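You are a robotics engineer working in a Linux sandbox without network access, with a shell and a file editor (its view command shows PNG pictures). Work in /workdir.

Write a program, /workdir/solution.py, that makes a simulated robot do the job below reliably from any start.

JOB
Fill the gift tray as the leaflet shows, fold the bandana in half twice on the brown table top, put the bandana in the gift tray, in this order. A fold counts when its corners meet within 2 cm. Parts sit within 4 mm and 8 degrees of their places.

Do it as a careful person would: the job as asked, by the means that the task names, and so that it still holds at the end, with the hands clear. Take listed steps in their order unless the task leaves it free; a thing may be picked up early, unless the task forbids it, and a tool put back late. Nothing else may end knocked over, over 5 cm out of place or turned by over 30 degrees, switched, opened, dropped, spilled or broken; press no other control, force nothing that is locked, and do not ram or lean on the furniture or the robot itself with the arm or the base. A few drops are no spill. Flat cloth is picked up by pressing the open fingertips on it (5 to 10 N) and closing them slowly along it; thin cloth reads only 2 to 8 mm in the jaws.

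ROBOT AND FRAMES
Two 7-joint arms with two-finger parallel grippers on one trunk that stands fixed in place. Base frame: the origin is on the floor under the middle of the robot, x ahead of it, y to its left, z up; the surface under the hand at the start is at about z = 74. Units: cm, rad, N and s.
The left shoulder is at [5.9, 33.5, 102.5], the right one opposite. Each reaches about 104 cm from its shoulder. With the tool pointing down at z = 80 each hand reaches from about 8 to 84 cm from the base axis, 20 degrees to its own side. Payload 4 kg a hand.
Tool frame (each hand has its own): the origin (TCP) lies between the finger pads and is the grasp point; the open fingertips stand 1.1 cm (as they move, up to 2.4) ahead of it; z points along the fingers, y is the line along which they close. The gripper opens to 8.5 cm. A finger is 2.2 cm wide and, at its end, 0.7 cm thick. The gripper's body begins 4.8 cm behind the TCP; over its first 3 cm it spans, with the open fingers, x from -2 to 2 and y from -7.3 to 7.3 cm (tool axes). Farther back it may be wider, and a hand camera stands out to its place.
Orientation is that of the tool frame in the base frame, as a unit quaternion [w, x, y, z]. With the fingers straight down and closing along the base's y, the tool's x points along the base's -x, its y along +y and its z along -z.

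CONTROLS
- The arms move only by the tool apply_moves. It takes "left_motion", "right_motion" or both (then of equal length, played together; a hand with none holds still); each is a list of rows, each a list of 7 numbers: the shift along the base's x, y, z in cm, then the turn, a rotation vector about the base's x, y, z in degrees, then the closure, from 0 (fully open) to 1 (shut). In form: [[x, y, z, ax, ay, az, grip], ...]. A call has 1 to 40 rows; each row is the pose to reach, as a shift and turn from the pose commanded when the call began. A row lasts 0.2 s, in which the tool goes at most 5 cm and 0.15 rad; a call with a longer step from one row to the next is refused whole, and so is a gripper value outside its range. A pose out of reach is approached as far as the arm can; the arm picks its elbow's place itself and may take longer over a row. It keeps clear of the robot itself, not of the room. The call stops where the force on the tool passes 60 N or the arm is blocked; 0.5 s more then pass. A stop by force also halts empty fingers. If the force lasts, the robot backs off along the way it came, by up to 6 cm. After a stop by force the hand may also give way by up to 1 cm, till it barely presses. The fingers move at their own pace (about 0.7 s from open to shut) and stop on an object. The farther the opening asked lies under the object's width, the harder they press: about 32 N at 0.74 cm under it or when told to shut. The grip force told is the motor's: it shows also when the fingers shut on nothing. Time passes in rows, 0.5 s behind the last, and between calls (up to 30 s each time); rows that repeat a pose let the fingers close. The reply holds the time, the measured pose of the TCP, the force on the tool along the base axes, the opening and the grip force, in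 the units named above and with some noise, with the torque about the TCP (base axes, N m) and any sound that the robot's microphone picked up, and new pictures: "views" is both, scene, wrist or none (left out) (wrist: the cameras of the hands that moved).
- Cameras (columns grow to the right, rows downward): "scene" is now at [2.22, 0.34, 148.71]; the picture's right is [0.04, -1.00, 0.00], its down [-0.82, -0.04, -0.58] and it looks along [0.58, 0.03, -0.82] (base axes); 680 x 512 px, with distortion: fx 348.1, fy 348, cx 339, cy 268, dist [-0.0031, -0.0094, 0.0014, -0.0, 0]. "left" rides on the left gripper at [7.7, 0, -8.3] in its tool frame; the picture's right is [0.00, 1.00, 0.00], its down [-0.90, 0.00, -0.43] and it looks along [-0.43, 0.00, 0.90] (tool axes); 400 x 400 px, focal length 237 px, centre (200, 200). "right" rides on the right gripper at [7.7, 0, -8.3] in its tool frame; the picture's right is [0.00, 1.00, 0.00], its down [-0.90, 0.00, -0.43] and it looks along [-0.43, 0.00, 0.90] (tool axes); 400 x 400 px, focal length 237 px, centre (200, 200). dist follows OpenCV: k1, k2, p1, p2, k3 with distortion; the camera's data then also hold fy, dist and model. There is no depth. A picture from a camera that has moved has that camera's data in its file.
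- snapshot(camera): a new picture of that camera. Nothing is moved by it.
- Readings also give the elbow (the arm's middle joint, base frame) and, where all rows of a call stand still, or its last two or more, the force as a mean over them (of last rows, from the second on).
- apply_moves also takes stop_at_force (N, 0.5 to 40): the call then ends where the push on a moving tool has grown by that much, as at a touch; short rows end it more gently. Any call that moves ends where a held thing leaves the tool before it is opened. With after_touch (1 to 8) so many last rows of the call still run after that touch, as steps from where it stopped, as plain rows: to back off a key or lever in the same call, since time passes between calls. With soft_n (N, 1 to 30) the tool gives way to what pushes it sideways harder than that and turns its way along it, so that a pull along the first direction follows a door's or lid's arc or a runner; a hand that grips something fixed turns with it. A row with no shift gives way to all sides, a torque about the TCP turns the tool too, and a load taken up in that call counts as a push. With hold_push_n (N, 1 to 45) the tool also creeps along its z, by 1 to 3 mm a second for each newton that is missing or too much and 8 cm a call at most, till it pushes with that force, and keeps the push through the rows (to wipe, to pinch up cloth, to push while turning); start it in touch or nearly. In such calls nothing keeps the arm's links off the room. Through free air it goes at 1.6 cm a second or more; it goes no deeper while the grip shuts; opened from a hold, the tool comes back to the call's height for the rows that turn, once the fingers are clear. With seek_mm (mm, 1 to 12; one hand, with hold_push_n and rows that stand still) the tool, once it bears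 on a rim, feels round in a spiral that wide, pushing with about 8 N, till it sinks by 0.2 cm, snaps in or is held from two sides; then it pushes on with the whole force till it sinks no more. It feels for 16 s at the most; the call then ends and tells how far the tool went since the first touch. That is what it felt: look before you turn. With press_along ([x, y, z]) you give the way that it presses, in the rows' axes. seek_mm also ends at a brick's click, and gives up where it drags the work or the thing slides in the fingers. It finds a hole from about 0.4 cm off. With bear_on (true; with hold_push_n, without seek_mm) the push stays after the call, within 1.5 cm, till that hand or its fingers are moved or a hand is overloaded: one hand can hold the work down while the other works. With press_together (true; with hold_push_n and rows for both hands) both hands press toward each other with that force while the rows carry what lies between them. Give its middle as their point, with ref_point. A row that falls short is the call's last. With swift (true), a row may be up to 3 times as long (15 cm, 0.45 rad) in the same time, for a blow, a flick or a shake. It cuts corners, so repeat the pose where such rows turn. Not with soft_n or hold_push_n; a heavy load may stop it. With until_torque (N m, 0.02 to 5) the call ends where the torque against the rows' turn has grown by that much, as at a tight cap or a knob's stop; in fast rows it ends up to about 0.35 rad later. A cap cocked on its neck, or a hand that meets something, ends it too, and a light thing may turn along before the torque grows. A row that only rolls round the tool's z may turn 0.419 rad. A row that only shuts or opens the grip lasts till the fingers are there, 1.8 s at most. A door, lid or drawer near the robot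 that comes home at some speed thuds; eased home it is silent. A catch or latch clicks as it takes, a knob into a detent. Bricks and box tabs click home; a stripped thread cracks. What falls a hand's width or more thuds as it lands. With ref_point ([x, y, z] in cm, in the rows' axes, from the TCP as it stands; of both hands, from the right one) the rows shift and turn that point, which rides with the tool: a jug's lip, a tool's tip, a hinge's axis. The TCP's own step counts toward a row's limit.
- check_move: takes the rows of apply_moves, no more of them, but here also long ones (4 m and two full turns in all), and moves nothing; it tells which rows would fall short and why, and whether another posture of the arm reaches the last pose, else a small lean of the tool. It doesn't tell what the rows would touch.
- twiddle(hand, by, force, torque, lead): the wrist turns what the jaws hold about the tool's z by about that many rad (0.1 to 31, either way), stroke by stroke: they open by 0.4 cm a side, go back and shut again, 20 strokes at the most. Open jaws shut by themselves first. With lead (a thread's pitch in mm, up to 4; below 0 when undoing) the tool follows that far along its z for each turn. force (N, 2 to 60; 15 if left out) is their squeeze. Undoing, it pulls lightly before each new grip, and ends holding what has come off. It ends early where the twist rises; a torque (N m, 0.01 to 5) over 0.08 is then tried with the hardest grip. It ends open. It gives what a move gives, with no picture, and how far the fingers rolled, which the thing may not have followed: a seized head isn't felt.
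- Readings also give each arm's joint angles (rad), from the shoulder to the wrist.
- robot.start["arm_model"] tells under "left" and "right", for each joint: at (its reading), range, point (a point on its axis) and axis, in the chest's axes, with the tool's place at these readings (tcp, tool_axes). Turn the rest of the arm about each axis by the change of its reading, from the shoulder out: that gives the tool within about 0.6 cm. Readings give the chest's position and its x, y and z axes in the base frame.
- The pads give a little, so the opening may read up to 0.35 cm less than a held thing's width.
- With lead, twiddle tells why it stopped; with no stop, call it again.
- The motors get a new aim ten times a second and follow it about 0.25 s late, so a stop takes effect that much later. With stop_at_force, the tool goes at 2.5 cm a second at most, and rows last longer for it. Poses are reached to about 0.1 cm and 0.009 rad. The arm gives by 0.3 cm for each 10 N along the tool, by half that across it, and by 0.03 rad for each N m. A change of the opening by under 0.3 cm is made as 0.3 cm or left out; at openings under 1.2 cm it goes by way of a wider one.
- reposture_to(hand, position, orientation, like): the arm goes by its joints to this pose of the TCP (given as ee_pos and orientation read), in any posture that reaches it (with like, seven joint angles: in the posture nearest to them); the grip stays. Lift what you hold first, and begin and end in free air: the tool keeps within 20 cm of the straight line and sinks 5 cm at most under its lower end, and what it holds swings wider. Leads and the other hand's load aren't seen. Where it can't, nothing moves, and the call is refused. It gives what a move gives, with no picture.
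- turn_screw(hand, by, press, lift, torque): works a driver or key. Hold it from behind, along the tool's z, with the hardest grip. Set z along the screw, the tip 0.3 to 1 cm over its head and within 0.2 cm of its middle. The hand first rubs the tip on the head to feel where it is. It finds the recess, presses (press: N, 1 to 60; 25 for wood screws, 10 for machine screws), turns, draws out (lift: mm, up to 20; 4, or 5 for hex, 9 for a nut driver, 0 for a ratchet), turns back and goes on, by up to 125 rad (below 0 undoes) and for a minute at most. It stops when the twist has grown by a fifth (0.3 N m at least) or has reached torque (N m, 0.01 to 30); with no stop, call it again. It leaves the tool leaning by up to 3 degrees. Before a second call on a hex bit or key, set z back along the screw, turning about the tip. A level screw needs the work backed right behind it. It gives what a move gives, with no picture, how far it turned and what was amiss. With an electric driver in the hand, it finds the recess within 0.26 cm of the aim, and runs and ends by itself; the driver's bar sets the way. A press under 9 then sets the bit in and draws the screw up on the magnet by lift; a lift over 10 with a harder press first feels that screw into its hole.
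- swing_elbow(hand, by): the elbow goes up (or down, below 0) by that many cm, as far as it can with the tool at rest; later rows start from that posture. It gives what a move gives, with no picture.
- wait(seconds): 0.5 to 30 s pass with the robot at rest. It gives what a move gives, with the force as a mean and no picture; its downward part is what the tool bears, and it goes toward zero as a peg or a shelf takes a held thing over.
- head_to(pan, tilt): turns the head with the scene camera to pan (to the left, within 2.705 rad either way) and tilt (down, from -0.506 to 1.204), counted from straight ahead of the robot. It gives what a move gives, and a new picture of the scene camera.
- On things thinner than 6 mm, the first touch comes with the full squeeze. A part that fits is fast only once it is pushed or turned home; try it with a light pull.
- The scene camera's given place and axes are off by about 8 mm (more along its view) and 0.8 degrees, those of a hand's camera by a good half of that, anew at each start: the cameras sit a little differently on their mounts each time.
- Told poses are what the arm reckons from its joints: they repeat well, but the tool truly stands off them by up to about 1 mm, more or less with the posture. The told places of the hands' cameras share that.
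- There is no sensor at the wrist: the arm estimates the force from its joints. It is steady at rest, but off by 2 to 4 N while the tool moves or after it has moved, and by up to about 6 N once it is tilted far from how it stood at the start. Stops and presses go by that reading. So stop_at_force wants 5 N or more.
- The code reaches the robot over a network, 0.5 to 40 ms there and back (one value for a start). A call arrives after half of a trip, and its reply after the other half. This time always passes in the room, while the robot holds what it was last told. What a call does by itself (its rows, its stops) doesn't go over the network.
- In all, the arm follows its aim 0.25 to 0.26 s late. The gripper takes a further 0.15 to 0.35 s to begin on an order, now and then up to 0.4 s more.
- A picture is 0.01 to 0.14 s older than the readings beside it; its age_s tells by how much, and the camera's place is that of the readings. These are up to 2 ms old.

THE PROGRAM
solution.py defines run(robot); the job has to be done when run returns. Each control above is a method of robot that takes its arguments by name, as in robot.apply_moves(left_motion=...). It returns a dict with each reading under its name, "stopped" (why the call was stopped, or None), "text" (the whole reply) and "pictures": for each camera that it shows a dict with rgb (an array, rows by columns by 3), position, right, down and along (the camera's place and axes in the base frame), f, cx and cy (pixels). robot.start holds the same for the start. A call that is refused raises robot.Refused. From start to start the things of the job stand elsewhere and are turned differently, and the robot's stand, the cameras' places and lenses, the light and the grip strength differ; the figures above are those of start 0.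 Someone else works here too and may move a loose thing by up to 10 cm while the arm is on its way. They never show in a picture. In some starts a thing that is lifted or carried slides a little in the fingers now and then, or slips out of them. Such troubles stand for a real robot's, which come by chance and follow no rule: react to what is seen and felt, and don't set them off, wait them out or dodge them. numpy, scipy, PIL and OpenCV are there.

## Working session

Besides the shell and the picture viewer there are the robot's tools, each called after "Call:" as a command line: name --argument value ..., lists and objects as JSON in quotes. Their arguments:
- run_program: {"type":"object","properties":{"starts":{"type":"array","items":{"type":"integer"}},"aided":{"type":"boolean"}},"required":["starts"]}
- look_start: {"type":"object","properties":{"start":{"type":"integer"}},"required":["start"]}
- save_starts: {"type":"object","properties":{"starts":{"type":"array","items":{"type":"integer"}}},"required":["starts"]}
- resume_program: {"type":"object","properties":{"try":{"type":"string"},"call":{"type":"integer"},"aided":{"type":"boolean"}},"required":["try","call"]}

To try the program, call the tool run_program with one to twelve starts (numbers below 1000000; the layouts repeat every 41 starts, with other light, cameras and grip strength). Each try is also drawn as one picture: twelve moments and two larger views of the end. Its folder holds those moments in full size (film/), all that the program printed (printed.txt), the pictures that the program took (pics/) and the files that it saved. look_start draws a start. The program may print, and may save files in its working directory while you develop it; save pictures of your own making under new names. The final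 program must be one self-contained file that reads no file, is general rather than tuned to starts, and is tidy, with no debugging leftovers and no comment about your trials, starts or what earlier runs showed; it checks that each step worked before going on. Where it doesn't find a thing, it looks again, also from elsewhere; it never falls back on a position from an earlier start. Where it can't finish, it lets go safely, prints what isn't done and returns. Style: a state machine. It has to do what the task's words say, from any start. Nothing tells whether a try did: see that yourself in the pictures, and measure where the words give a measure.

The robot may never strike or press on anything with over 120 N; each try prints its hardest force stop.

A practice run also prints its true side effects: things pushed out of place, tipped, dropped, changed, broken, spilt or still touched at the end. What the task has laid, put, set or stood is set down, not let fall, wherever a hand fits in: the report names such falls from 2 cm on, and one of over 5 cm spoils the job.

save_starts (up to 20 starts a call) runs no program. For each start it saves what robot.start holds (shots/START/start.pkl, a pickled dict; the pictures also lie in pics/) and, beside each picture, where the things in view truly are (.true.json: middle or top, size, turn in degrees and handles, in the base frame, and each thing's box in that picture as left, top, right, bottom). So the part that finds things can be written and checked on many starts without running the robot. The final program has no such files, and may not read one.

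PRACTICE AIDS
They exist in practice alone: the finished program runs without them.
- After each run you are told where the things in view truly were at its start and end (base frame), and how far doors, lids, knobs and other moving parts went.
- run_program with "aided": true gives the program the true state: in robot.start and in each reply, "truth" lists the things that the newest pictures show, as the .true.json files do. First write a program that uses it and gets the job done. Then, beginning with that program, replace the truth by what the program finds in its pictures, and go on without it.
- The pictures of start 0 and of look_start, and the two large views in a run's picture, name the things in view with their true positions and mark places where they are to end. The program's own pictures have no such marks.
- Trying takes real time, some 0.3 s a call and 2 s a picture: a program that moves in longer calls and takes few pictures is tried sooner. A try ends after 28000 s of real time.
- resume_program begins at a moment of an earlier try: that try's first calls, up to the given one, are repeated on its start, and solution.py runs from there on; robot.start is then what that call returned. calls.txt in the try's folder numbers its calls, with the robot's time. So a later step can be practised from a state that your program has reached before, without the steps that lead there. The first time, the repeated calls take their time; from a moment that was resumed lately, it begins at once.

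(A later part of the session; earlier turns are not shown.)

```bash
cd /workdir && cat src/h_job.py && cat dev/wrap.py
```

```text
# ---------------------------------------------------------------- the job

MOST_ATTEMPTS = 7                                   # at one state, for one part or fold


class Job:
    """The state machine. Each state does one step, checks it, and gives the state to go on with."""

    def __init__(self, robot):
        self.body = Body(robot)
        self.scene = Scene(self.body)
        self.handler = Handler(self.body, self.scene)
        self.folder = self.part = self.outline = None
        self.drawn = self.stowed = False
        self.visits, self.attempt = collections.Counter(), 0

    def run(self):
        state = self.survey
        while state:
            key = state.__name__, self.part, self.folder and self.folder.folds
            self.attempt = self.visits[key]
            self.visits[key] += 1
            print('STATE', key[0], self.part and self.part.name, self.attempt); keep_state(self, key[0])  #D
            try:
                state = state() if self.attempt < MOST_ATTEMPTS else self.give_up()
            except Exception as trouble:            # a step that failed, a refused call or a picture that makes no sense
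                print(f'{key[0]}: {trouble}')
                print('!', key[0], self.part and self.part.name, str(trouble)[:90]); traceback.print_exc(file=sys.stdout)  #D
                state = self.recover if self.attempt < MOST_ATTEMPTS else None

    def waiting(self):
        """The parts that are not in their seats yet, in the leaflet's order."""
        return [self.scene.things[name] for name in PARTS if self.scene.things[name] not in self.scene.hosts]

    # ---- filling the tray

    def survey(self):
        self.scene.survey(self.attempt)
        self.folder = Folder(self.body, self.scene)
        return self.find_parts

    def find_parts(self):
        for thing in self.waiting():
            if thing not in self.scene.placed:
                self.scene.locate(thing)
        return self.fetch_tray

    def fetch_tray(self):
        shift = self.handler.tray_shift() if self.waiting() else None
        if shift is not None:
            print('! shift', shift)  #D
            self.handler.slide_tray(shift)
            self.scene.track_tray()
        return self.next_part

    def next_part(self):
        self.part = next(iter(self.waiting()), None)
        return self.take_part if self.part else self.check_tray

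    def take_part(self):
        """Grips the part so that it can be seated, or failing that so that it can be stood in a better place."""
        handler, thing = self.handler, self.part
        if thing not in self.scene.placed:
            self.scene.locate(thing)
        plan = handler.devise(thing, handler.seat_goals(thing))
        if plan:
            plan.final = True
        plan = plan or handler.devise(thing, handler.free_goals(thing))
        if plan is None:
            raise Trouble(f'there is no way to grip the {thing.name}')
        if not handler.take(plan):
            return self.take_part
        handler.lift()
        return self.seat_part if plan.final else self.set_part_down

    def seat_part(self):
        return self.check_part if self.handler.seat() else self.set_part_down

    def set_part_down(self):
        self.handler.set_down()
        return self.take_part

    def check_part(self):
        scene, thing = self.scene, self.part
        if not self.handler.sits(thing, self.handler.looks_at(thing)):
            print('! not seated', thing.name)  #D
            scene.forget(thing, scene.placed[thing].p)
        return self.next_part

    def check_tray(self):
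        """All parts have to show in their seats still, but for the ring that lies under the other."""
        view = self.scene.track_tray()
        for thing in [self.scene.things[name] for name in PARTS if name != 'gold ring']:
            if not self.handler.sits(thing, itertools.chain([view], self.handler.looks_at(thing))):
                print(f'the {thing.name} does not show in its seat')
                print('! unsure', thing.name)  #D
        off_centre = abs(self.handler.misfit(self.scene.insert)[0][0]) > P['off']
        return self.centre_insert if off_centre and self.attempt < 3 else self.check_bandana

    def centre_insert(self):
        print('! centre', self.handler.misfit(self.scene.insert)[0])  #D
        self.handler.centre_insert()
        return self.check_tray

    # ---- the bandana

    def check_bandana(self):
        """Tells from a picture how far the bandana has got."""
        folder = self.folder
        self.outline = folder.outline()
        folds = self.outline.folds()
        probe('seen%s' % folds, folder.leading)  #D
        if folds == 2 and folder.overhang(self.outline) < 4 or self.stowed:
            return self.smooth_bandana
        if folds is None or folds > folder.folds:
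            print('the bandana does not lie neatly')
            print('! untidy', np.sort(norm(np.roll(self.outline.corners, -1, 0) - self.outline.corners, axis=1)))  #D
            folds = folder.folds
        folder.folds = folds
        return (self.fold_once if self.drawn else self.draw_bandana, self.fold_again, self.stow_bandana)[folds]

    def draw_bandana(self):
        self.folder.draw_smooth(self.outline)
        self.drawn = True
        return self.check_bandana

    def fold_once(self):
        self.folder.first_fold(self.outline, self.attempt)
        return self.check_bandana

    def fold_again(self):
        self.folder.second_fold(self.outline, self.attempt)
        return self.check_bandana

    def stow_bandana(self):
        self.stowed = self.folder.stow(self.outline)
        return self.check_bandana

    def smooth_bandana(self):
        if self.attempt and self.folder.overhang(self.outline) < 0:
            return self.finish
        self.folder.smooth(self.outline)
        return self.check_bandana

    # ---- ending, and getting over a step that failed

    def finish(self):
        self.scene.park('right')
        print('the tray is filled, and the folded bandana lies in it')

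    def free_hands(self):
        body, handler = self.body, self.handler
        if handler.grip is not None and body.holds('right'):
            self.scene.track_tray()
            handler.set_down()
        elif handler.grip is not None:
            self.scene.forget(handler.plan.thing, body.tool('right').p)
            handler.let_go(WIDE_OPEN / 2)
        elif self.folder:
            self.folder.put_down()
        self.scene.park(*HANDS)

    def recover(self):
        self.free_hands()
        if self.folder is None:
            return self.survey
        self.scene.track_tray()
        return self.find_parts if self.waiting() else self.check_bandana

    def give_up(self):
        left = [f'seating the {thing.name}' for thing in self.waiting()]
        left += ['the first fold', 'the second fold'][self.folder.folds if self.folder else 0:] + ['laying the bandana in its bed']
        print('not done: ' + ', '.join(left))
        print('! GAVE UP', left[0])  #D
        if self.body.holds('right') or self.body.holds('left'):
            self.body.go({hand: [self.body.stance(hand).but(z=TABLE + 2.5)] for hand in HANDS if self.body.holds(hand)}, step=.5, stop_at_force=6)
        self.body.go({hand: [self.body.stance(hand).but(opening=min(self.body.width(hand) + 2, WIDE_OPEN))] for hand in HANDS})
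        self.scene.park(*HANDS)


def run(robot):
    Job(robot).run()


# ---- development only
import pickle, time, traceback, sys
np.set_printoptions(precision=2, suppress=True, linewidth=200)
NM={'gift tray':'tray','divider bar':'divider','velvet insert':'insert','hand cream pot':'pot','gold scarf ring':'gold ring','silver scarf ring':'silver ring','leaflet':'leaflet','bandana':'bandana',**{c+' miniature':c for c in POCKET_X}}
class Logged:
    def __init__(s, robot):
        s.r=robot; s.log=[]; s.truth={}; s.start=robot.start; s.Refused=robot.Refused; s.n=0; s.f=open('calls.log','w'); s.keep('start',{},robot.start); s.t0=time.time()
    def keep(s,name,kw,rep):
        for t in rep.get('truth',[]):
            if 'top' not in t: s.truth[NM.get(t['name'],t['name'])]=t
        r=dict(rep); r['pictures']={k:{**p,'rgb':cv2.imencode('.png',np.asarray(p['rgb']))[1]} for k,p in rep.get('pictures',{}).items()}
        s.log.append((name,kw,r))
    def __getattr__(s,name):
        def call(**kw):
            rep=getattr(s.r,name)(**kw); s.keep(name,kw,rep); s.n+=1
            line=f"{s.n} {name[:5]} t{rep.get('time_s',0):.1f} r{time.time()-s.t0:.0f} "+' '.join(f'{k}={v}' for k,v in kw.items() if 'motion' not in k)
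            for h in HANDS:
                if h+'_motion' in kw and h+'_ee_pos' in rep: line+=f" {h[0]}[{len(kw[h+'_motion'])}] {np.array(rep[h+'_ee_pos'])} F{rep[h+'_force']} w{rep[h+'_gripper_width']} g{rep[h+'_grasp_force']} q{np.round(rep[h+'_joint angles'],1)[[2,5,6]]}"
            if name=='reposture_to': line=line[:30]+str(np.array(rep[kw['hand']+'_joint angles']))
            s.f.write(line+' '+str(rep.get('stopped') or '')[:90]+'\n'); s.f.flush()
            return rep
        return call
class Tee:
    def __init__(s,f): s.f=f; s.o=sys.stdout
    def write(s,t): s.f.write(t)
    def flush(s): s.f.flush()
def compare(scene,truth):
    for t,p in scene.placed.items():
        if t.name in truth and t.name!='leaflet':
            u=truth[t.name]; per=360/len(t.spins)
            print('  err',t.name,(p.p[:2]-u['centre'][:2]),round((heading(p.R[:,0])-u['yaw']+per/2)%per-per/2,1) if per>20 else '')
def audit():
    T=LOG.truth
    try:
        fr=lambda n: frame(*T[n]['centre'],T[n]['yaw']); out=[]
        for n in PARTS:
            s=SEATS[n]; H={'divider':1.8,'insert':3.3,'pot':1.6,'gold ring':.7,'silver ring':.7}.get(n,2.5)
            host=frame(*T[s.host]['centre'][:2],TABLE+(.4 if s.host=='insert' else 0),T[s.host]['yaw']); e=(host@s.pose).inv(T[n]['centre'])-H*UP
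            if norm(e)>.15 or n=='insert': out.append(n+' '+' '.join('%.2f'%x for x in e))
        c=np.array(T['bandana']['own_corners']); b=frame(*T['tray']['centre'][:2],TABLE,T['tray']['yaw']).inv(T['bandana']['centre'])
        print('! END',*out,'| cloth %.1f'%norm(c[:,None]-c[None],axis=2).max(),'at',fm(b[:2]-(0,BED_Y)),'top',T['bandana']['top_z'],'real %d'%(time.time()-LOG.t0))
    except KeyError: pass
_run=globals().get('run')
def run(robot):
    global LOG
    LOG=Logged(robot); out=sys.stdout; sys.stdout=Tee(LOG.f); end='ok'
    try: (globals().get('exp') or _run)(LOG)
    except Exception: end=traceback.format_exc().strip().split('\n')[-1][-200:]; traceback.print_exc(file=sys.stdout)
    finally:
        audit()
        sys.stdout=out; pickle.dump(LOG.log,open('log.pkl','wb')); LOG.f.close()
        print(end[:100]); print('\n'.join(l for l in open('calls.log').read().split('\n') if l.startswith('!'))[-1500:])
P=dict(off=.27,e1=2,lag=2,s1=0,s2=0,seq=False,sw=1,wr=6.5,wait=6,n=9,g1=0,g2=0,l2=1,hs=(90,),turns=(0,),tilts=(15,30),sides=(-1,),ls=((0,25),(-10,35),(-20,45)),turns2=True,k2=0,w1=3.2,d1=0,t1=30,w2=6,d2=0,a2=3.6,b2=3.4,p2=dict(left=25,right=15),t2=30,in3=5.5,p3=10,t3=8)
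STATES={}
def keep_state(job,name):
    sc,F=job.scene,job.folder
    if F is None: return
    STATES[LOG.n]=dict(name=name,placed={t.name:(p.p,p.R) for t,p in sc.placed.items()},hosts={t.name:h.name for t,h in sc.hosts.items()},cams={n:(c.mount,c.calibrated,c.brown) for n,c in job.body.cameras.items()},
        scene={k:getattr(sc,k) for k in ('table','cloth_outline','cloth_middle','table_spots','home') if hasattr(sc,k)},folder=(F.place,F.leading,F.folds),job=(job.drawn,job.stowed),asked=dict(job.body.asked),truth=dict(LOG.truth)) if LOG.n not in STATES else STATES[LOG.n]
    pickle.dump(STATES,open('states.pkl','wb'))
def fm(v): return ' '.join('%.1f'%x for x in v)
def probe(tag,crease=0):
    """truth of the bandana's corners: along the heading from them to the cloth's middle"""
    if 'truth' not in LOG.start and 'bandana' not in LOG.truth: return
    LOG.snapshot(camera='scene' if tag=='hang' else 'right'); t=LOG.truth['bandana']; c=np.array(t['own_corners']); d=norm(c[:,None]-c[None],axis=2)
    order=np.argsort(c[:,2]); w=[[r for _,_,r in LOG.log if 'left_gripper_width' in r][-1][h+'_gripper_width'] for h in HANDS]
    if d.max()>20:
        pairs=sorted([(d[i,j],i,j) for i in range(4) for j in range(i)])[:2]
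        print('!',tag,'pairs',*['%.1f(%s)'%(x,fm(c[i]-c[j])) for x,i,j in pairs],'top',t['top_z'],*[x for x in w if x<2])
    else: q=(c-c.mean(0))@frame(yaw=crease+180).R; print('!',tag,'%.1f'%d.max(),'al',fm(q[:,0]),'sd',fm(q[:,1]),*(['z',fm(q[:,2])] if np.ptp(q[:,2])>.6 else []),'top',t['top_z'],*[x for x in w if x<2])
def moved(crease=None):
    global BEFORE
    if 'truth' not in LOG.start and 'bandana' not in LOG.truth: return
    LOG.snapshot(camera='right'); c=np.array(LOG.truth['bandana']['own_corners'])
    if crease is None: BEFORE=c; return
    r=[r for _,_,r in LOG.log if 'left_gripper_width' in r][-1]; w,x,y,z=r['right_orientation']; R=Rotation.from_quat([x,y,z,w]).as_matrix(); d=towards(crease.take[3])
    a,b=(BEFORE-crease.take[:3])@d,(c-crease.take[:3])@d
    print('! pinch at',fm(a),'in',fm(np.abs(a)-np.abs(b)),'tilt %.2f'%np.degrees(R[:,2]@d),'w',*[r[h+'_gripper_width'] for h in crease.hands])
```

```bash
cd /workdir && grep -v '^[0-9]' runs/092_start14/calls.log | head -150 | cut -c1-200
```

```text
STATE survey None 0
  found insert 1915 0.95 375 0.97 [ 75.13 -20.    74.  ] -94.3
  found divider 1000 0.98 118 0.99 [ 92.36 -17.47  74.  ] -88.6
  found tray 7899 1.0 152 0.87 [ 72.73 -54.51  74.  ] -89.8
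  leaflet 0.9038768 (array([103.5, -26. ,  74. ]), np.float64(-90.0))
  found tray 39452 0.94 85 0.83 [ 70.11 -53.7   74.  ] -90.4
  found insert 6540 0.95 311 0.8 [ 72.89 -19.41  74.01] -94.2
  found divider 3327 0.98 100 0.92 [ 90.25 -17.11  74.  ] -88.9
  found insert 19554 0.99 154 0.43 [ 72.74 -19.88  74.  ] -93.9
  found divider 12683 1.0 77 0.89 [ 90.28 -16.28  74.  ] -88.9
  found insert 20304 0.95 156 0.5 [ 72.42 -19.9   74.01] -94.8
  found divider 12965 0.99 79 0.96 [ 90.02 -17.6   74.  ] -88.5
  found insert 5940 0.89 336 0.88 [ 72.59 -19.99  74.01] -94.3
  found divider 2782 0.97 103 0.88 [ 89.9  -17.22  74.  ] -88.6
mount [ 0.07 -0.1   0.78  0.3   0.17  0.05] [('insert', (np.int64(1503), np.float64(0.9411396368190357))), ('tray', (np.int64(206), np.float64(0.8765957446808511))), ('divider', (np.int64(376), np.flo
ribs 0.11322117
  found green 3855 0.65 332 0.87 [ 69.64 -33.34  74.01] -138.7
  found blue 1626 0.71 208 0.93 [ 59.22 -13.19  74.01] 178.1
  found pink 1550 0.67 252 0.95 [63.11 -4.36 74.01] 94.7
  found yellow 1991 0.93 173 0.93 [ 51.23 -33.77  74.  ] 166.4
  found pot 1859 0.98 136 0.94 [ 62.64 -37.31  74.02] -23.9
  found gold ring 1154 0.88 113 1.0 [ 61.37 -29.83  74.  ] 9.5
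  found silver ring 1235 0.96 172 1.0 [ 60.33 -21.03  74.01] 83.3
mount [ 0.06 -0.1   0.8   0.31  0.18  0.05]
STATE find_parts None 0
STATE fetch_tray None 0
STATE next_part None 0
STATE take_part divider 0
  plan divider 10.6 [-2.2   0.    4.16] lean [32.    0.71] [ 0. -0.] yaw 91 91
  confirm divider 104 0.95 [ 0.05  0.   -0.  ]
  take [-0.1  -0.01 -0.2 ] width 1.21 43.4
STATE seat_part divider 0
  held 30 0.81 [-0.04  0.1   0.01] [ 0.28 -0.   -0.3 ]
  host 52 1.0 [ 0.02  0.03 -0.03] [-0.01  0.02  0.02]
  level 0.22 [0.5, -0.8, 2.8]
  slid? (np.int64(27), np.float64(0.6923076923076923)) (np.int64(49), np.float64(0.6712328767123288))
  held 49 0.67 [ 0.4  -0.06  0.36] [-0.09  6.98  0.14]
  host 53 1.0 [ 0.01 -0.02 -0.02] [-0.01  0.01 -0.05]
  seat divider 0.71 [0.0, -1.4, 2.2]
! rim divider 0 0.71
  level -0.66 [-1.3, 1.5, 12.9]
  slid? (np.int64(21), np.float64(0.525)) (np.int64(50), np.float64(0.6410256410256411))
  held 50 0.64 [ 0.29 -0.05  2.12] [-0.08  7.01  0.73]
  host 41 0.82 [-0.13 -0.13 -0.  ] [0.   0.   1.18]
  seat divider -0.55 [0.9, -0.9, 0.7]
STATE check_part divider 0
  confirm tray 44 0.94 [-0.04 -0.26 -0.01]
  confirm divider 59 0.83 [ 0.53  0.05 -0.  ]
  sits divider [ 0.03 -0.53 -0.  ] 2.9
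  confirm tray 101 0.99 [ 0.06  0.03 -0.01]
  confirm divider 56 0.88 [ 0.28 -0.28 -0.  ]
  sits divider [-0.   -0.32  0.01] 2.4
! not seated divider
STATE next_part divider 0
STATE take_part divider 1
  found divider 6804 0.89 67 0.65 [ 62.43 -53.34  77.  ] 90.3
  found divider 2839 0.63 18 0.23 [ 64.9  -43.24  74.6 ] -90.5
  found divider 1463 0.51 40 0.53 [ 62.86 -63.89  75.7 ] 88.1
  found divider 9116 0.9 177 0.94 [ 62.79 -54.12  75.71] -87.7
  plan divider 0.7 [-2.2   0.    3.46] lean [-0.29  7.19] [-0.02 -0.02] yaw 92 92
  confirm divider 97 0.92 [-0.04 -0.03  0.  ]
  take [-0.02 -0.03 -0.09] width 1.21 43.5
STATE seat_part divider 1
  held 29 0.83 [0.   0.08 0.01] [ 0.24 -0.    0.03]
  host 49 0.96 [-0.02 -0.   -0.02] [-0.01  0.01  0.01]
  level 0.08 [-0.6, 1.0, 3.4]
  held 26 0.74 [ 0.02  0.01 -0.  ] [0.03 0.   0.02]
  host 50 0.96 [ 0.   -0.    0.01] [ 0.01 -0.   -0.05]
  seat divider 2.07 [0.9, -1.0, 2.8]
! rim divider 0 2.07
  level -0.34 [0.7, -0.5, 3.6]
  held 28 0.8 [ 0.   -0.02 -0.01] [-0.05  0.   -0.16]
  host 46 0.88 [0.02 0.1  0.01] [ 0.01 -0.01  0.54]
  seat divider -0.29 [-1.0, 0.7, 4.0]
STATE check_part divider 1
  confirm tray 45 0.96 [-0.2  -0.17 -0.01]
  confirm divider 63 0.98 [0.15 0.02 0.  ]
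  sits divider [ 0.01 -0.15  0.  ] 0.0
STATE next_part divider 1
STATE take_part insert 0
  plan insert 2.2 [0.   0.   4.75] lean [-0. -0.] [-0.02 -0.01] yaw 266 93
  confirm insert 299 0.96 [-0.   -0.04 -0.01]
  confirm green 51 0.98 [ 0.01 -0.04 -0.  ]
  confirm silver ring 51 1.0 [-0.01 -0.05  0.  ]
  take [ 0.05 -0.01  0.06] width 5.53 9.7
STATE seat_part insert 0
  held 203 0.78 [-0.08  0.06 -0.  ] [ 0.07  0.13 -0.45]
  host 12 1.0 [-0.    0.05 -0.  ] [-0.    0.    0.06]
  seat insert -0.02 [-0.4, -1.0, 1.1]
STATE check_part insert 0
  confirm tray 41 0.95 [-0.01 -0.05  0.  ]
  confirm insert 309 0.99 [-0.04 -0.07  0.02]
  sits insert [-0.07  0.05  0.02] 0.4
STATE next_part insert 0
STATE take_part yellow 0
  plan yellow 1.0 [0.  0.  4.4] lean [ 0. -0.] [-0.02 -0.01] yaw 166 93
  confirm yellow 74 0.97 [-0.02 -0.06  0.  ]
  confirm gold ring 51 1.0 [ 0.02 -0.01 -0.  ]
  take [-0.03 -0.02  0.02] width 1.6 16.7
STATE seat_part yellow 0
  held 44 0.94 [ 0.1   0.02 -0.  ] [0.02 0.21 0.01]
  host 108 0.86 [-0.03  0.05 -0.  ] [-0.01 -0.   -0.  ]
  held 38 0.88 [-0.02  0.06 -0.01] [0.12 0.13 0.06]
  host 94 0.85 [-0.03 -0.03  0.01] [ 0.   -0.   -0.07]
  seat yellow 0.05 [0.2, -0.8, 3.1]
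STATE check_part yellow 0
  confirm tray 50 0.94 [-0.02  0.09 -0.  ]
  confirm insert 233 0.94 [ 0.01 -0.13 -0.  ]
  confirm yellow 51 0.86 [-0.07  0.11  0.  ]
  sits yellow [0.12 0.06 0.  ] 1.2
STATE next_part yellow 0
STATE take_part green 0
  plan green 1.2 [0.  0.  4.4] lean [ 0. -0.] [-0.02 -0.02] yaw 223 92
  confirm green 78 0.91 [-0.1   0.04 -0.  ]
  confirm gold ring 50 1.0 [-0.04 -0.01 -0.  ]
  take [ 0.   -0.02 -0.04] width 1.6 16.8
STATE seat_part green 0
  held 31 0.84 [ 0.04  0.03 -0.01] [ 0.15  0.28 -0.02]
  host 123 0.98 [-0.01 -0.04  0.01] [-0.02 -0.    0.18]
  held 33 0.94 [ 0.02  0.05 -0.  ] [ 0.08 -0.05  0.03]
  host 117 0.97 [ 0.04 -0.   -0.02] [-0.03 -0.   -0.23]
  seat green 0.05 [-0.9, -1.7, 2.9]
STATE check_part green 0
  confirm tray 40 0.75 [ 0.04  0.01 -0.  ]
  confirm insert 235 0.98 [-0.04 -0.13  0.01]
  confirm green 48 0.86 [-0.03  0.1   0.  ]
  sits green [0.11 0.03 0.  ] 0.0
STATE next_part green 0
STATE take_part blue 0
  plan blue 1.1 [0.  0.  4.4] lean [0. 0.] [-0.01 -0.07] yaw 178 92
  confirm blue 71 0.92 [-0.01 -0.01 -0.  ]
  confirm pink 68 0.83 [ 0.01 -0.03 -0.  ]
  confirm silver ring 51 1.0 [ 0.02  0.04 -0.  ]
  take [-0.01  0.04  0.09] width 1.6 17.1
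STATE seat_part blue 0
  held 32 0.82 [ 0.06  0.05 -0.01] [0.17 0.27 0.01]
  host 134 0.86 [-0.03 -0.05  0.03] [-0.01 -0.01  0.08]
  held 37 0.97 [ 0.  0. -0.] [ 0.04  0.02 -0.  ]
  host 119 0.84 [0.03 0.   0.01] [-0.01 -0.   -0.06]
  seat blue 0.04 [-1.0, -0.1, 3.1]
STATE check_part blue 0
  confirm tray 33 0.97 [-0.05 -0.09 -0.  ]
  confirm insert 199 0.92 [-0. -0. -0.]
  confirm blue 51 0.89 [-0.05  0.12  0.  ]
  sits blue [0.13 0.05 0.  ] 3.1
STATE next_part blue 0
STATE take_part pink 0
  plan pink 1.2 [0.  0.  4.4] lean [0. 0.] [-0.  -0.1] yaw 98 92
  confirm pink 73 0.96 [ 0.04 -0.01 -0.  ]
  take [-0.03 -0.05  0.06] width 1.6 17.0
```

```bash
cd /workdir && grep -v '^[0-9]' runs/092_start21/calls.log | head -130 | cut -c1-200
```

```text
STATE survey None 0
  found insert 1278 0.95 368 1.0 [ 66.87 -21.83  74.  ] 76.8
  found divider 190 0.93 149 0.98 [61.68 -4.64 74.  ] 176.6
  found tray 6352 0.99 119 0.68 [ 63.53 -56.87  74.  ] -18.6
  leaflet 0.8892842 (array([ 89. , -29.5,  74. ]), np.float64(-100.0))
  found tray 40846 1.0 107 0.75 [ 61.03 -56.17  74.  ] -19.0
  found insert 7141 0.97 325 0.92 [ 65.54 -22.2   73.99] 75.7
  found divider 2445 0.88 86 0.84 [60.86 -5.68 74.  ] 175.9
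  found insert 19737 0.89 224 0.63 [ 65.41 -21.91  73.99] 76.0
  found divider 4912 0.9 65 0.89 [61.38 -5.69 74.  ] 176.1
  found insert 18257 0.93 220 0.68 [ 64.98 -22.55  73.99] 75.8
  found insert 5349 0.94 367 0.94 [ 65.16 -22.7   73.99] 75.8
  found divider 2171 0.92 110 0.93 [60.48 -6.04 74.  ] 176.0
mount [ 0.34 -0.37 -0.62 -0.36 -0.1  -0.  ] [('insert', (np.int64(1640), np.float64(0.9727164887307236))), ('tray', (np.int64(258), np.float64(0.8775510204081632))), ('divider', (np.int64(272), np.flo
ribs 20.556114
  found green 3170 0.73 310 0.95 [ 56.2 -17.   74. ] -90.2
  found blue 2622 0.69 300 0.96 [ 55.22 -10.15  74.01] 133.5
  found pink 3563 0.72 349 0.94 [ 60.52 -36.53  74.01] 150.7
  found yellow 4236 0.96 324 0.98 [ 77.82 -21.55  74.01] 78.6
  found pot 1543 0.96 169 0.95 [ 42.32 -25.35  74.  ] -7.7
  found gold ring 1160 0.9 153 1.0 [ 51.07 -19.64  74.  ] -27.0
  found silver ring 1062 0.93 204 1.0 [ 51.73 -24.59  74.  ] -164.3
mount [ 0.36 -0.37 -0.6  -0.36 -0.13 -0.02]
STATE find_parts None 0
STATE fetch_tray None 0
STATE next_part None 0
STATE take_part divider 0
  plan divider 0.4 [-2.2   0.    3.46] lean [-0.  0.] [0.01 0.  ] yaw 176 161
  confirm divider 123 1.0 [-0.18  0.03 -0.  ]
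  take [-0.02  0.06 -0.02] width 1.19 21.3
STATE seat_part divider 0
  held 56 0.98 [ 0.02 -0.02  0.  ] [-0.12 -0.   -0.35]
  host 87 1.0 [ 0.    0.03 -0.07] [ 0.02 -0.06  0.05]
  level 0.21 [0.0, 1.4, 1.5]
  held 55 0.98 [ 0.05 -0.05 -0.01] [-0.22  0.   -0.04]
  host 87 0.99 [ 0.   -0.02 -0.02] [-0.   -0.03 -0.02]
  seat divider -0.25 [1.0, 1.2, 0.9]
STATE check_part divider 0
  confirm tray 88 0.86 [-0.03  0.08 -0.  ]
  confirm divider 61 0.97 [ 0.01 -0.13 -0.  ]
  sits divider [ 0.05 -0.12 -0.  ] 0.2
STATE next_part divider 0
STATE take_part insert 0
  plan insert 1.4 [0.   0.   4.75] lean [ 0. -0.] [0.09 0.01] yaw 256 161
  confirm insert 306 0.96 [ 0.02  0.01 -0.  ]
  confirm yellow 80 0.98 [ 0.04 -0.01 -0.  ]
  confirm green 80 0.94 [-0.02 -0.02 -0.  ]
  confirm pink 68 0.94 [ 0.03 -0.   -0.  ]
  confirm gold ring 51 1.0 [ 0.02  0.02 -0.  ]
  confirm silver ring 43 1.0 [ 0.02  0.   -0.  ]
  take [-0.04 -0.06 -0.02] width 5.58 5.7
STATE seat_part insert 0
  held 208 0.8 [-0.05 -0.04  0.01] [-0.16  0.07  0.06]
  host 18 1.0 [-0.01  0.   -0.01] [ 0.   -0.01  0.07]
  seat insert -0.02 [-1.0, 1.3, 0.8]
STATE check_part insert 0
  confirm tray 40 0.91 [-0.07 -0.04 -0.  ]
  confirm insert 301 0.94 [0.07 0.29 0.01]
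  sits insert [-0.03  0.3   0.01] 0.2
STATE next_part insert 0
STATE take_part yellow 0
  plan yellow 5.6 [0.53 0.   4.61] lean [ 4.31 19.53] [19.02 -6.44] yaw 258 161
  confirm yellow 84 0.93 [ 0.01 -0.01  0.  ]
  take [-0.16  0.07 -0.21] width 1.6 21.1
STATE seat_part yellow 0
  held 26 0.96 [-0.01 -0.02 -0.01] [-0.08  0.   -0.03]
  host 220 1.0 [ 0.1  -0.05  0.04] [ 0.    0.   -0.09]
  held 23 0.85 [-0.05  0.   -0.02] [ 0.01 -0.06  0.01]
  host 205 1.0 [-0.03  0.01  0.01] [ 0.   -0.01  0.14]
! cannot leave yellow
STATE set_part_down yellow 0
  held 22 0.88 [ 0.01 -0.01 -0.  ] [-0.04 -0.02  0.  ]
! set down yellow [ 58. -29.  74.] 0.24
STATE take_part yellow 1
  plan yellow 0.8 [0.  0.  4.4] lean [0. 0.] [0.1  0.02] yaw 180 161
  confirm yellow 75 0.95 [0.12 0.13 0.  ]
  confirm green 81 0.99 [ 0.01  0.05 -0.  ]
  confirm pink 76 0.89 [-0.03  0.02 -0.  ]
  take [-0.02 -0.01 -0.1 ] width 1.6 20.5
STATE seat_part yellow 1
  held 33 0.87 [ 0.05 -0.03 -0.  ] [-0.03  0.14 -0.04]
  host 219 0.99 [-0.04  0.04 -0.03] [-0.   -0.02  0.  ]
  held 31 0.84 [ 0.02 -0.02  0.  ] [-0.07  0.02 -0.03]
  host 174 0.91 [0.03 0.   0.02] [-0.   0.  -0.2]
  seat yellow 0.09 [-0.4, 0.8, 2.2]
STATE check_part yellow 0
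  confirm tray 15 1.0 [ 0.09 -0.03 -0.  ]
  confirm insert 206 0.99 [-0.15 -0.   -0.  ]
  confirm yellow 59 0.98 [-0.07  0.07  0.  ]
  sits yellow [-0.09  0.04  0.  ] 3.2
STATE next_part yellow 0
STATE take_part green 0
  plan green 1.2 [0.  0.  4.4] lean [0. 0.] [0.12 0.01] yaw 270 161
  confirm green 76 0.95 [-0.03 -0.04 -0.  ]
  confirm blue 58 0.74 [-0.08 -0.01 -0.  ]
  confirm gold ring 42 1.0 [-0.05 -0.01 -0.  ]
  take [-0.08  0.02 -0.02] width 1.6 21.0
STATE seat_part green 0
  held 29 0.83 [-0.06 -0.03  0.  ] [-0.1   0.03 -0.01]
  host 192 1.0 [0.01 0.04 0.03] [-0.   -0.01  0.  ]
  held 31 0.89 [-0.01 -0.01  0.  ] [-0.12 -0.02  0.02]
  host 169 0.97 [0.02 0.01 0.02] [-0.   -0.01 -0.2 ]
  seat green 0.01 [-0.1, 0.2, 1.0]
STATE check_part green 0
  confirm tray 10 1.0 [-0.01  0.    0.  ]
  confirm insert 189 0.98 [-0.13  0.02 -0.  ]
  confirm green 57 0.97 [-0.01  0.01  0.  ]
  sits green [-0.01  0.    0.  ] 0.4
STATE next_part green 0
STATE take_part blue 0
  plan blue 0.9 [0.  0.  4.4] lean [0. 0.] [0.14 0.  ] yaw 133 161
  confirm blue 70 0.91 [ 0.05  0.06 -0.  ]
  confirm gold ring 51 1.0 [-0.    0.01 -0.  ]
  confirm silver ring 51 1.0 [-0.05  0.02 -0.  ]
  take [-0.01  0.   -0.04] width 1.6 20.5
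STATE seat_part blue 0
  held 29 0.76 [ 0.1  -0.06  0.  ] [-0.03 -0.06 -0.1 ]
  host 164 0.88 [0.01 0.02 0.01] [ 0.   -0.01  0.  ]
  held 30 0.79 [-0.01  0.02  0.01] [-0.02 -0.16  0.03]
  host 133 0.9 [-0.02 -0.01 -0.01] [ 0. -0.  0.]
  seat blue 0.05 [-1.9, 0.1, 1.8]
STATE check_part blue 0
  confirm tray 20 0.91 [-0.12 -0.25 -0.  ]
  confirm insert 196 0.9 [-0.02  0.29  0.01]
  confirm blue 59 0.98 [0.07 0.01 0.  ]
  sits blue [0.06 0.04 0.  ] 0.9
STATE next_part blue 0
STATE take_part pink 0
  plan pink 0.9 [0.  0.  4.4] lean [ 0. -0.] [0.15 0.  ] yaw 150 161
  confirm pink 75 0.9 [ 0.01 -0.05  0.  ]
```

```bash
cd /workdir && cat src/e_scene.py && cat src/d_motion.py
```

```text
# ---------------------------------------------------------------- knowing where things are

CRUISE = 89.                                        # the TCP's height on its way over the table
PARTS = ('divider', 'insert', 'yellow', 'green', 'blue', 'pink', 'pot', 'gold ring', 'silver ring')


def hand_points(opening):
    """Points on the fingers, and on the rest of the hand with its camera, in the tool frame."""
    fingers = []
    for back in (0, .6, 1.3, 2, 2.8, 3.6, 4.4, 5.2, 6, 7):
        thick, half = np.interp(back, (0, 3.6, 4.6, 6), (.75, 1.45, 2.6, 3.1)), np.interp(back, (3.2, 4.2), (1.1, 1.9))
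        fingers += [(x * half, side * (opening / 2 + y * thick), tip_reach(opening) - back)
                    for x in (-1, 0, 1) for y in (0, .5, 1) for side in (-1, 1)]
    palm = list(itertools.product((-2, 0, 2), (-2, 0, 2), (-4.8,))) + list(itertools.product((-4, 0, 4), (-6.5, -3, 0, 3, 6.5), (-8,)))
    camera = list(itertools.product((5.8, 7.7, 9.7), (-1.8, 0, 1.8), (-7.5, -11)))
    wrist = [(7.5 * x, 5 * y, z) for x, y, _ in map(towards, range(0, 360, 30)) for z in (-13, -18, -24)]
    return np.array(fingers), np.array(palm + camera + wrist, float)


def in_reach_of_view(spots):
    return (np.abs(spots[:, 0] - 70) < 45) & (np.abs(spots[:, 1] + 8) < 78)


class Scene:
    """Where the things are, and the looks and ways by which the hands find them."""

    def __init__(self, body):
        self.body, self.things = body, make_things()
        self.placed, self.hosts = {}, {}            # each thing's pose, and for a seated part what it sits in
        self.last_seen = {}
        self.tray, self.insert, self.leaflet = (self.things[name] for name in ('tray', 'insert', 'leaflet'))

    def others(self, *things):
        return {thing: pose for thing, pose in self.placed.items() if thing not in things}

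    def put(self, thing, pose):
        """Notes a thing's new pose; what sits in it goes along."""
        if thing in self.placed:
            change = pose @ self.placed[thing].inv
            for rider in [rider for rider, host in self.hosts.items() if host is thing]:
                self.put(rider, change @ self.placed[rider])
        self.placed[thing] = pose

    def riders(self, thing):
        direct = [rider for rider, host in self.hosts.items() if host is thing]
        return direct + [further for rider in direct for further in self.riders(rider)]

    def clearance(self, points, *ignored):
        """The least distance from the points to any thing but the ignored ones, up to 3 cm."""
        least, middle = 3., points.mean(0)
        extent = norm((points - middle)[:, :2], axis=1).max()
        for thing, pose in self.others(*ignored).items():
            if thing is self.leaflet or norm((pose.p - middle)[:2]) < extent + thing.radius + 5:
                least = min(least, thing.distance(points, pose).min())
        return least

    def floor(self, spots):
        """The height of what a thing would rest on at these places: the tray's floor or the table."""
        if self.tray not in self.placed:
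            return TABLE
        local = self.placed[self.tray].inv(np.c_[spots[:, :2], np.zeros(len(spots))])
        return TABLE + TRAY_WALL * (np.abs(local[:, :2]) < np.divide(TRAY_SIZE, 2)).all(1)

    def on_table(self, points):
        """Whether the points lie over the stretch of table that the things first took up."""
        return ((points[:, :2] > self.table[0]) & (points[:, :2] < self.table[1])).all()

    def on_bare_table(self, points):
        return self.on_table(points) and all(cv2.pointPolygonTest(self.cloth_outline, p, True) < -3 for p in points[:, :2].astype(float).tolist())

    # ---- ways

    def off_the_leaflet(self, stance):
        """The stance, drawn back from the leaflet far enough for the hand to turn there."""
        if self.leaflet not in self.placed:
            return stance
        pose = self.placed[self.leaflet]
        offset, back = stance.p - pose.p, level(pose.R[:, 2])
        near = offset @ back + 13 - .45 * (stance.p[2] - 8 - TABLE)
        return stance.but(by=-back * near) if near > 0 and abs(offset @ pose.R[:, 0]) < 36 else stance

    def way(self, start, goal, cruise=CRUISE):
        """Up, across and down from one stance to another."""
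        low, high = (stance.but(z=max(stance.p[2], cruise)) for stance in (start, goal))
        way = [low, self.off_the_leaflet(low), self.off_the_leaflet(high).but(opening=goal.opening), high, goal]
        return [b for a, b in zip([start] + way, way) if norm(a.p - b.p) + abs(a.yaw - b.yaw) > .05] or [goal]

    def travel(self, hand, goal, cruise=CRUISE, rest=1):
        self.body.move(hand, *self.way(self.body.stance(hand), goal, cruise), rest=rest)

    def park(self, *hands):
        """Takes hands out to their sides, clear of the things and of the head's view."""
        for hand in hands:
            now, p = self.body.stance(hand), vec(26, 68 if hand == 'left' else -68, 100)
            clear = self.off_the_leaflet(now.but(z=94)).but(z=max(now.p[2], 94))
            if norm(clear.p - now.p) > 2:
                self.body.go({hand: self.way(now, clear)})
            self.body.reposture(hand, Stance(p, self.body.arms[hand].bearing(p) + 180))

    def look(self, point, height, yaw=None, hand='right'):
        """A picture from over a point, with the wrist turned as near to yaw (from the arm's bearing) as it can be."""
        arm, now = self.body.arms[hand], self.body.stance(hand)
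        bearing, outward = arm.bearing(point), level(point - arm.shoulder)
        yaw = np.clip(now.yaw - bearing, 50, 310) if yaw is None else yaw
        for lean, spin in sorted(itertools.product((0, 10, 20, 30, 40, 50, -15), (0, 30, -30, 70, -70, 120, -120)),
                                 key=lambda choice: 2.5 * abs(choice[0]) + abs(choice[1])):
            stance = Stance(point, bearing + yaw + spin, outward * lean, now.opening)
            stance = stance.but(by=-stance.tool.R[:, 2] * height)
            if (ARM_SPAN[0] < arm.span(stance.tool) < ARM_SPAN[1]
                    and self.clearance(stance.tool(np.vstack(hand_points(now.opening)))) > 2
                    and self.body.can_go(hand, self.way(now, stance))):
                self.travel(hand, stance)
                return self.body.view(hand)
        raise Trouble('there is no place to look from')

    # ---- finding

    def settle(self, views, thing, pose):
        """A resting thing's pose refined on the edges in the pictures, how many of them agree, and their share."""
        def refined(start):
            placed = {**self.placed, thing: start}
            placed.update({rider: start @ self.placed[thing].inv @ self.placed[rider] for rider in self.riders(thing)})
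            agreeing, share = fit(views, placed, {thing: (start, ON_THE_TABLE)})[thing]
            return placed[thing], agreeing, share

        best = refined(pose)
        for _ in range(2):
            if not .3 < best[2] < .9:
                break
            shifts = [best[0].R @ towards(angle) * thing.grain / 2 for angle in range(0, 360, 90)]
            other = max((refined(best[0].shifted(at_height(shift, 0))) for shift in shifts), key=lambda result: result[1])
            if other[1] < 1.1 * best[1]:
                break
            best = other
        return best

    def find(self, thing, views, near=None, within=14., lying=False):
        """Searches the pictures for a thing, and keeps its pose if it shows well enough."""
        finder, refuted = Finder(thing, views, self.others(thing, *self.riders(thing), *[self.tray] * lying)), []

        def allowed(spots):
            chosen = in_reach_of_view(spots) if near is None else norm((spots - near)[:, :2], axis=1) < within
            return np.all([chosen] + [norm((spots - spot)[:, :2], axis=1) > thing.radius for spot in refuted], 0)

        for _ in range(3):
            found = finder.search(allowed, self.floor if thing is not self.tray else lambda spots: TABLE, thing.rests if lying else None)
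            if found is None:
                break
            _, coloured, pose = found
            flips = sorted([pose, pose @ frame(yaw=180)], key=lambda flip: -flip.R[:, 0] @ self.placed.get(thing, pose).R[:, 0])
            flips = flips if thing is self.insert else flips[:1]
            pose, agreeing, share = max((self.settle(views, thing, p) for p in flips), key=lambda result: result[1])
            print('  found', thing.name, round(found[0]), round(found[1], 2), agreeing, round(share, 2), pose.p, round(heading(pose.R[:, 0]), 1))  #D
            if coloured > .35 and share > (.78 if views[0].camera.calibrated and thing is not self.tray else .5) and agreeing >= 12:
                self.put(thing, pose)
                return True
            refuted.append(pose.p)
        return False

    def confirm(self, thing, view):
        """Whether the picture shows a thing where it is thought to be; if so, its pose is refined."""
        pose, agreeing, share = self.settle([view], thing, self.placed[thing])
        print('  confirm', thing.name, agreeing, round(share, 2), pose.p - self.placed[thing].p)  #D
        if agreeing < 15 or share < (.55 if thing is self.tray else .68):
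            return False
        self.put(thing, pose)
        return True

    def update(self, view, wanted=None):
        """Checks the wanted part and the loose ones in plain view; one that has been moved is sought, or else forgotten."""
        for thing in [self.things[name] for name in PARTS]:
            if thing in self.placed and thing not in self.hosts:
                points = self.placed[thing](thing.points)
                plain = norm(points.mean(0) - view.eye.p) < 32 and view.sees(points, self.others(thing)).mean() > .7
                if (plain or thing is wanted) and not self.confirm(thing, view):
                    if not self.find(thing, [view], self.placed[thing].p):
                        print('! lost', thing.name)  #D
                        self.forget(thing, self.placed[thing].p)

    def locate(self, thing):
        """Looks for a part from place after place: first where it was, then all over the table."""
        near, edge = self.last_seen.get(thing), self.table[0, 0]
        places = [(vec(edge + 10 + 20 * row, 15 - 24 * k, TABLE), 26, 100 + 160 * ((row + k) % 2)) for row in (0, 1) for k in range(4)]
        places.sort(key=lambda place: norm(place[0] - (self.home if near is None else near)))
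        views = []
        for point, height, yaw in ([] if near is None else [(near, 17, None), (near, 24, 130)]) + places:
            views.append(self.look(at_height(point, TABLE), height, yaw))
            if self.find(thing, views[-2:], lying=near is not None):
                return
        raise Trouble(f'the {thing.name} is nowhere to be seen')

    def track_tray(self):
        """Makes sure of the tray's place, and seeks it if it has been moved. Gives the picture that showed it."""
        for height, yaw in ((24, None), (30, 120), (30, 240)):
            view = self.look(self.placed[self.tray].p, height, yaw)
            if self.confirm(self.tray, view) or self.find(self.tray, [view], self.placed[self.tray].p):
                return view
        raise Trouble('the tray is not to be seen')

    def forget(self, thing, near):
        """Notes that a part is not where it should be, and about where to seek it."""
        self.placed.pop(thing, None)
        self.hosts.pop(thing, None)
        self.last_seen[thing] = near

    def overview(self):
        """Finds the large things from the head, with both hands out of the way."""
        self.park(*HANDS)
        large = [self.things[name] for name in ('insert', 'divider', 'tray')]
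        for pan, tilt in ((-.1, .95), (-.45, .85), (.25, 1.05)):
            self.body.robot.head_to(pan=pan, tilt=tilt)
            view = self.body.view('scene')
            if all([thing in self.placed or self.find(thing, [view]) for thing in large]):
                leaflet = find_leaflet(view, self.placed)
                if leaflet:
                    self.placed[self.leaflet] = leaflet
                    return view
        raise Trouble('not found: ' + ', '.join(thing.name for thing in large + [self.leaflet] if thing not in self.placed))

    def calibrate(self, views, things):
        """Finds the error of a camera's mount from its pictures of large things."""
        camera, matches = views[0].camera, []
        rough = dict(self.placed)
        for view, thing in itertools.product(views, things):
            kept = self.placed[thing]
            if view.sees(kept(thing.points), {}).mean() > .75 and self.find(thing, [view], kept.p, 4):
                if angle_between(self.placed[thing].R[:, 0], rough[thing].R[:, 0]) < 8:
                    matches.append(Match(view, thing, self.placed, 1))
                else:
                    self.placed[thing] = kept
        priors = {thing: (self.placed[thing], ON_THE_TABLE) for thing in things}
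        for sigma in (40, 10, 3):
            solve(matches, self.placed, priors, sigma, camera)
        camera.calibrated = True
        for thing in things:
            fit(views, self.placed, priors, camera, (3, 2))
            self.placed[thing] = self.settle(views, thing, self.placed[thing])[0]
        return fit(views, self.placed, priors, camera, (3, 2, 1.4, 1, 1))

    def survey(self, attempt):
        """Finds all things to a fraction of a millimetre, and the error of the right hand's camera with them."""
        self.placed, self.body.cameras['right'] = {}, Camera()
        overview = self.overview()
        middle, tray = self.placed[self.insert].p, self.placed[self.tray].p
        self.home = middle
        looks = (tray, 27, 170), (middle + (-3, -3, 0), 28, 80), (middle, 14, 110), (middle, 14, 250), (middle + (-3, 8, 0), 28, 280)
        views = [self.look(point, height, yaw + 25 * attempt * (-1) ** attempt) for point, height, yaw in looks]
        views[0].take_colours_from(self.placed[self.tray])
        result = self.calibrate(views, [self.insert, self.tray, self.things['divider']])
        print('mount', views[0].camera.mount, [(t.name, r) for t, r in result.items()])  #D
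        if min(share for _, share in result.values()) < .55:
            raise Trouble('the pictures do not agree with one another')
        ribs = rib_signs(views, self.placed, self.tray)
        print('ribs', ribs)  #D
        if ribs < 1:
            self.placed[self.tray] = self.placed[self.tray].turned((0, 0, 180))
        for name in ('green', 'blue', 'pink', 'yellow', 'pot', 'gold ring', 'silver ring'):
            self.find(self.things[name], views)
        known = [thing for thing in self.placed if thing is not self.leaflet]
        fit(views, self.placed, {thing: (self.placed[thing], ON_THE_TABLE) for thing in known}, views[0].camera, (2, 1.4, 1))
        print('mount', views[0].camera.mount)  #D
        self.map_table(overview)

    def map_table(self, overview):
        _, labels, blobs, _ = cv2.connectedComponentsWithStats(overview.cloth().astype(np.uint8))
        rows, columns = np.nonzero(labels == 1 + blobs[1:, cv2.CC_STAT_AREA].argmax())
        cloth = overview.ground(np.c_[columns, rows], TABLE)
        taken = np.vstack([cloth] + [pose(thing.points) for thing, pose in self.placed.items()])
        self.cloth_middle, self.cloth_outline = cloth.mean(0), cv2.convexHull(cloth[:, :2].astype(np.float32))
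        self.table = np.array([taken.min(0), taken.max(0)])[:, :2]
        grid = np.array(list(itertools.product(range(25, 90, 3), range(-80, 30, 3), [TABLE])))
        self.table_spots = np.array([spot for spot in grid if self.on_bare_table(spot[None])])


# ---------------------------------------------------------------- moving

HANDS, WIDE_OPEN = ('left', 'right'), 8.5
FINGERS_DOWN = np.diag([-1., 1., -1.])
WRIST_TO_TCP, ARM_SPAN = 30.95, (28., 71.5)        # the span from shoulder to wrist in which the arm works well
RESTING_JOINTS = [-.4, .35, .9, 1.7, -.3, 1.2, .3]


class Trouble(Exception):
    """A step that did not work."""


class Stance:
    """A tool pose as its TCP, its yaw (counted on past a full turn) and the lean of the fingers, with the opening."""

    def __init__(self, p, yaw, lean=(0, 0), opening=WIDE_OPEN):
        self.p, self.yaw, self.lean, self.opening = vec(*p), float(yaw), vec(*lean[:2]), opening

    @classmethod
    def of(cls, tool, near_yaw, opening):
        fingers = tool.R[:, 2]
        lean = level(fingers) * angle_between(fingers, -UP)
        upright = turn(np.cross(lean, UP)).T @ tool.R @ FINGERS_DOWN
        return cls(tool.p, nearest_turn(heading(upright[:, 0]), near_yaw), lean, opening)

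    @classmethod
    def by_tips(cls, tips, yaw, lean, opening):
        stance = cls(tips, yaw, lean, opening)
        return stance.but(by=-stance.tool.R[:, 2] * tip_reach(opening))

    @property
    def tool(self):
        return Frame(self.p, turn((self.lean[1], -self.lean[0], 0)) @ turn((0, 0, self.yaw)) @ FINGERS_DOWN)

    def but(self, by=(0, 0, 0), z=None, opening=None):
        p = self.p + by
        return Stance(p if z is None else at_height(p, z), self.yaw, self.lean, self.opening if opening is None else opening)

    def mix(self, other, t):
        return Stance(self.p + (other.p - self.p) * t, self.yaw + (other.yaw - self.yaw) * t,
                      self.lean + (other.lean - self.lean) * t, self.opening + (other.opening - self.opening) * t)

    def steps_to(self, other, step):
        turning = np.hypot(other.yaw - self.yaw, 1.3 * norm(other.lean - self.lean))
        return max(1, int(np.ceil(max(norm(other.p - self.p) / step, turning / min(8, 3 + 4 * step)) - 1e-6)))


class Arm:
    """The kinematics of one arm, to try a way in thought before going it."""

    def __init__(self, start, hand):
        model, chest = start['arm_model'][hand], Frame(start['chest position'], np.array(start['chest axes']).T)
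        self.zero, self.range = vec(*model['at']), np.array(model['range'])
        self.pivots, self.axes = chest(model['point']), [unit(chest.R @ axis) for axis in model['axis']]
        self.tool = chest @ Frame(model['tcp'], Rotation.from_matrix(np.array(model['tool_axes']).T).as_matrix())
        self.shoulder = vec(5.9, 33.5 if hand == 'left' else -33.5, 102.5)

    def bearing(self, p):
        return heading(p - self.shoulder)

    def span(self, tool):
        return norm(tool.p - WRIST_TO_TCP * tool.R[:, 2] - self.shoulder)

    def stance(self, tool, opening):
        """The stance of this tool pose that keeps the last joint nearest to its middle."""
        return Stance.of(tool, self.bearing(tool.p) + 180, opening)

    def braced(self, stance, push):
        """The stance to ask for so that the arm, which gives up and outward, takes this one under a downward push."""
        outward = level(stance.p - self.shoulder) * push
        return Stance(stance.p - .024 * outward - .075 * push * UP, stance.yaw, stance.lean - .05 * outward[:2], stance.opening)

    def forward(self, q):
        R, shift, pivots, axes = np.eye(3), np.zeros(3), [], []
        for pivot, axis, angle in zip(self.pivots, self.axes, q - self.zero):
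            pivots.append(R @ pivot + shift)
            axes.append(R @ axis)
            R = R @ cv2.Rodrigues(axis * angle)[0]
            shift = pivots[-1] - R @ pivot
        p = R @ self.tool.p + shift
        return p, R @ self.tool.R, np.vstack([np.cross(axes, p - np.array(pivots)).T, 30 * np.array(axes).T])

    def follow(self, q, stances):
        """The joint angles at the end of a way through these stances; None where the arm can't go it."""
        q = vec(*q)
        slack = np.minimum(np.minimum(q - self.range[:, 0], self.range[:, 1] - q) - .03, .08)
        for a, b in zip(stances, stances[1:]):
            n = int(np.ceil(a.steps_to(b, 5) / 2))
            for goal in (a.mix(b, (k + 1) / n).tool for k in range(n)):
                for _ in range(10):
                    p, R, J = self.forward(q)
                    miss = np.r_[goal.p - p, 30 * cv2.Rodrigues(goal.R @ R.T)[0].ravel()]
                    if norm(miss) < .15:
                        break
                    q += J.T @ np.linalg.solve(J @ J.T + .5 * np.eye(6), miss * min(1, 6 / norm(miss)))
                else:
                    return None
                if (q < self.range[:, 0] + slack).any() or (q > self.range[:, 1] - slack).any():
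                    return None
        return q


class Body:
    """The robot: its arms, its cameras and its latest readings."""

    def __init__(self, robot):
        self.robot, self.reading = robot, robot.start
        self.arms = {hand: Arm(robot.start, hand) for hand in HANDS}
        self.cameras = {name: Camera() for name in HANDS + ('scene',)}
        self.asked = {hand: WIDE_OPEN for hand in HANDS}

    def joints(self, hand):
        return self.reading[hand + '_joint angles']

    def width(self, hand):
        return self.reading[hand + '_gripper_width']

    def holds(self, hand):
        return self.reading[hand + '_grasp_force'] > 3 and self.width(hand) > .12

    def tool(self, hand):
        w, x, y, z = self.reading[hand + '_orientation']
        return Frame(self.reading[hand + '_ee_pos'], Rotation.from_quat([x, y, z, w]).as_matrix())

    def stance(self, hand):
        tool, roll = self.tool(hand), np.degrees(self.joints(hand)[6]) * (1 if hand == 'right' else -1)
        return Stance.of(tool, self.arms[hand].bearing(tool.p) + 180 + roll, self.asked[hand])

    def can_go(self, hand, way):
        return self.arms[hand].follow(self.joints(hand), [self.stance(hand)] + way) is not None

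    def view(self, name):
        self.reading = {**self.reading, **self.robot.snapshot(camera=name)}
        picture, camera = self.reading['pictures'][name], self.cameras[name]
        if name in HANDS:
            return View(picture, camera, self.tool(name), self.width(name))
        return View(picture, camera, limbs=np.vstack([self.limbs(hand) for hand in HANDS]))

    def limbs(self, hand):
        """Points along an arm, from the trunk to the hand."""
        shoulder, tool = self.arms[hand].shoulder, self.tool(hand)
        joints = [shoulder * (0, .3, 1), shoulder, self.reading[hand + '_elbow'], tool((0, 0, -WRIST_TO_TCP)), tool((0, 0, -5))]
        return np.vstack([np.linspace(a, b, 12) for a, b in zip(joints, joints[1:])])

    def go(self, ways, step=4.5, rest=0, **options):
        """Takes each hand through its list of stances, all in step. Tells why the move was stopped, or None."""
        rows, last = {hand: [] for hand in ways}, {hand: self.stance(hand) for hand in ways}
        for goals in zip(*ways.values()):
            n = max(last[hand].steps_to(goal, step) for hand, goal in zip(ways, goals))
            for hand, goal in zip(ways, goals):
                rows[hand] += [last[hand].mix(goal, (k + 1) / n) for k in range(n)]
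                last[hand] = goal
        rows = {hand: rows[hand] + [last[hand]] * rest for hand in ways}
        while any(rows.values()):
            now = {hand: self.stance(hand) for hand in ways}
            n = min(sum(1 for _ in itertools.takewhile(lambda s: abs(s.yaw - now[hand].yaw) < 160, rows[hand][:40])) for hand in ways)
            stopped = self.send({hand: rows[hand][:n] for hand in ways}, options)
            if stopped:
                return stopped
            if not options and any(norm(self.tool(hand).p - rows[hand][n - 1].p) > 1.5 for hand in ways):
                return 'the arm fell short'
            rows = {hand: rows[hand][n:] for hand in ways}
        return None

    def motions(self, rows):
        tools = {hand: self.tool(hand) for hand in rows}
        return {hand + '_motion': [[*(s.p - tool.p).tolist(), *turn_of(s.tool.R @ tool.R.T).tolist(),
                                    float(np.clip(1 - s.opening / WIDE_OPEN, 0, 1))] for s in rows[hand]] for hand, tool in tools.items()}

    def send(self, rows, options):
        self.reading = self.robot.apply_moves(**self.motions(rows), **options)
        self.asked.update({hand: stances[-1].opening for hand, stances in rows.items()})
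        return self.reading['stopped']

    def can_go_together(self, ways):
        """Asks the robot whether the arms can go these ways in step without meeting."""
        text = self.robot.check_move(**self.motions(ways))['text']
        print('  check', text[:200])  #D
        return 'every row is in reach' in text

    def move(self, hand, *way, **settings):
        """A move through free air, which has to arrive."""
        stopped = self.go({hand: way}, **settings)
        if stopped:
            raise Trouble(f'the {hand} hand was stopped: {stopped}')

    def reposture(self, hand, stance):
        """Takes an arm by its joints to a stance at its side, which also undoes any winding up of its joints."""
        x, y, z, w = Rotation.from_matrix(stance.tool.R).as_quat().tolist()
        self.reading = self.robot.reposture_to(hand=hand, position=stance.p.tolist(), orientation=[w, x, y, z], like=RESTING_JOINTS)

    def grip(self, hand, opening):
        return self.go({hand: [self.stance(hand).but(opening=opening)]})
```

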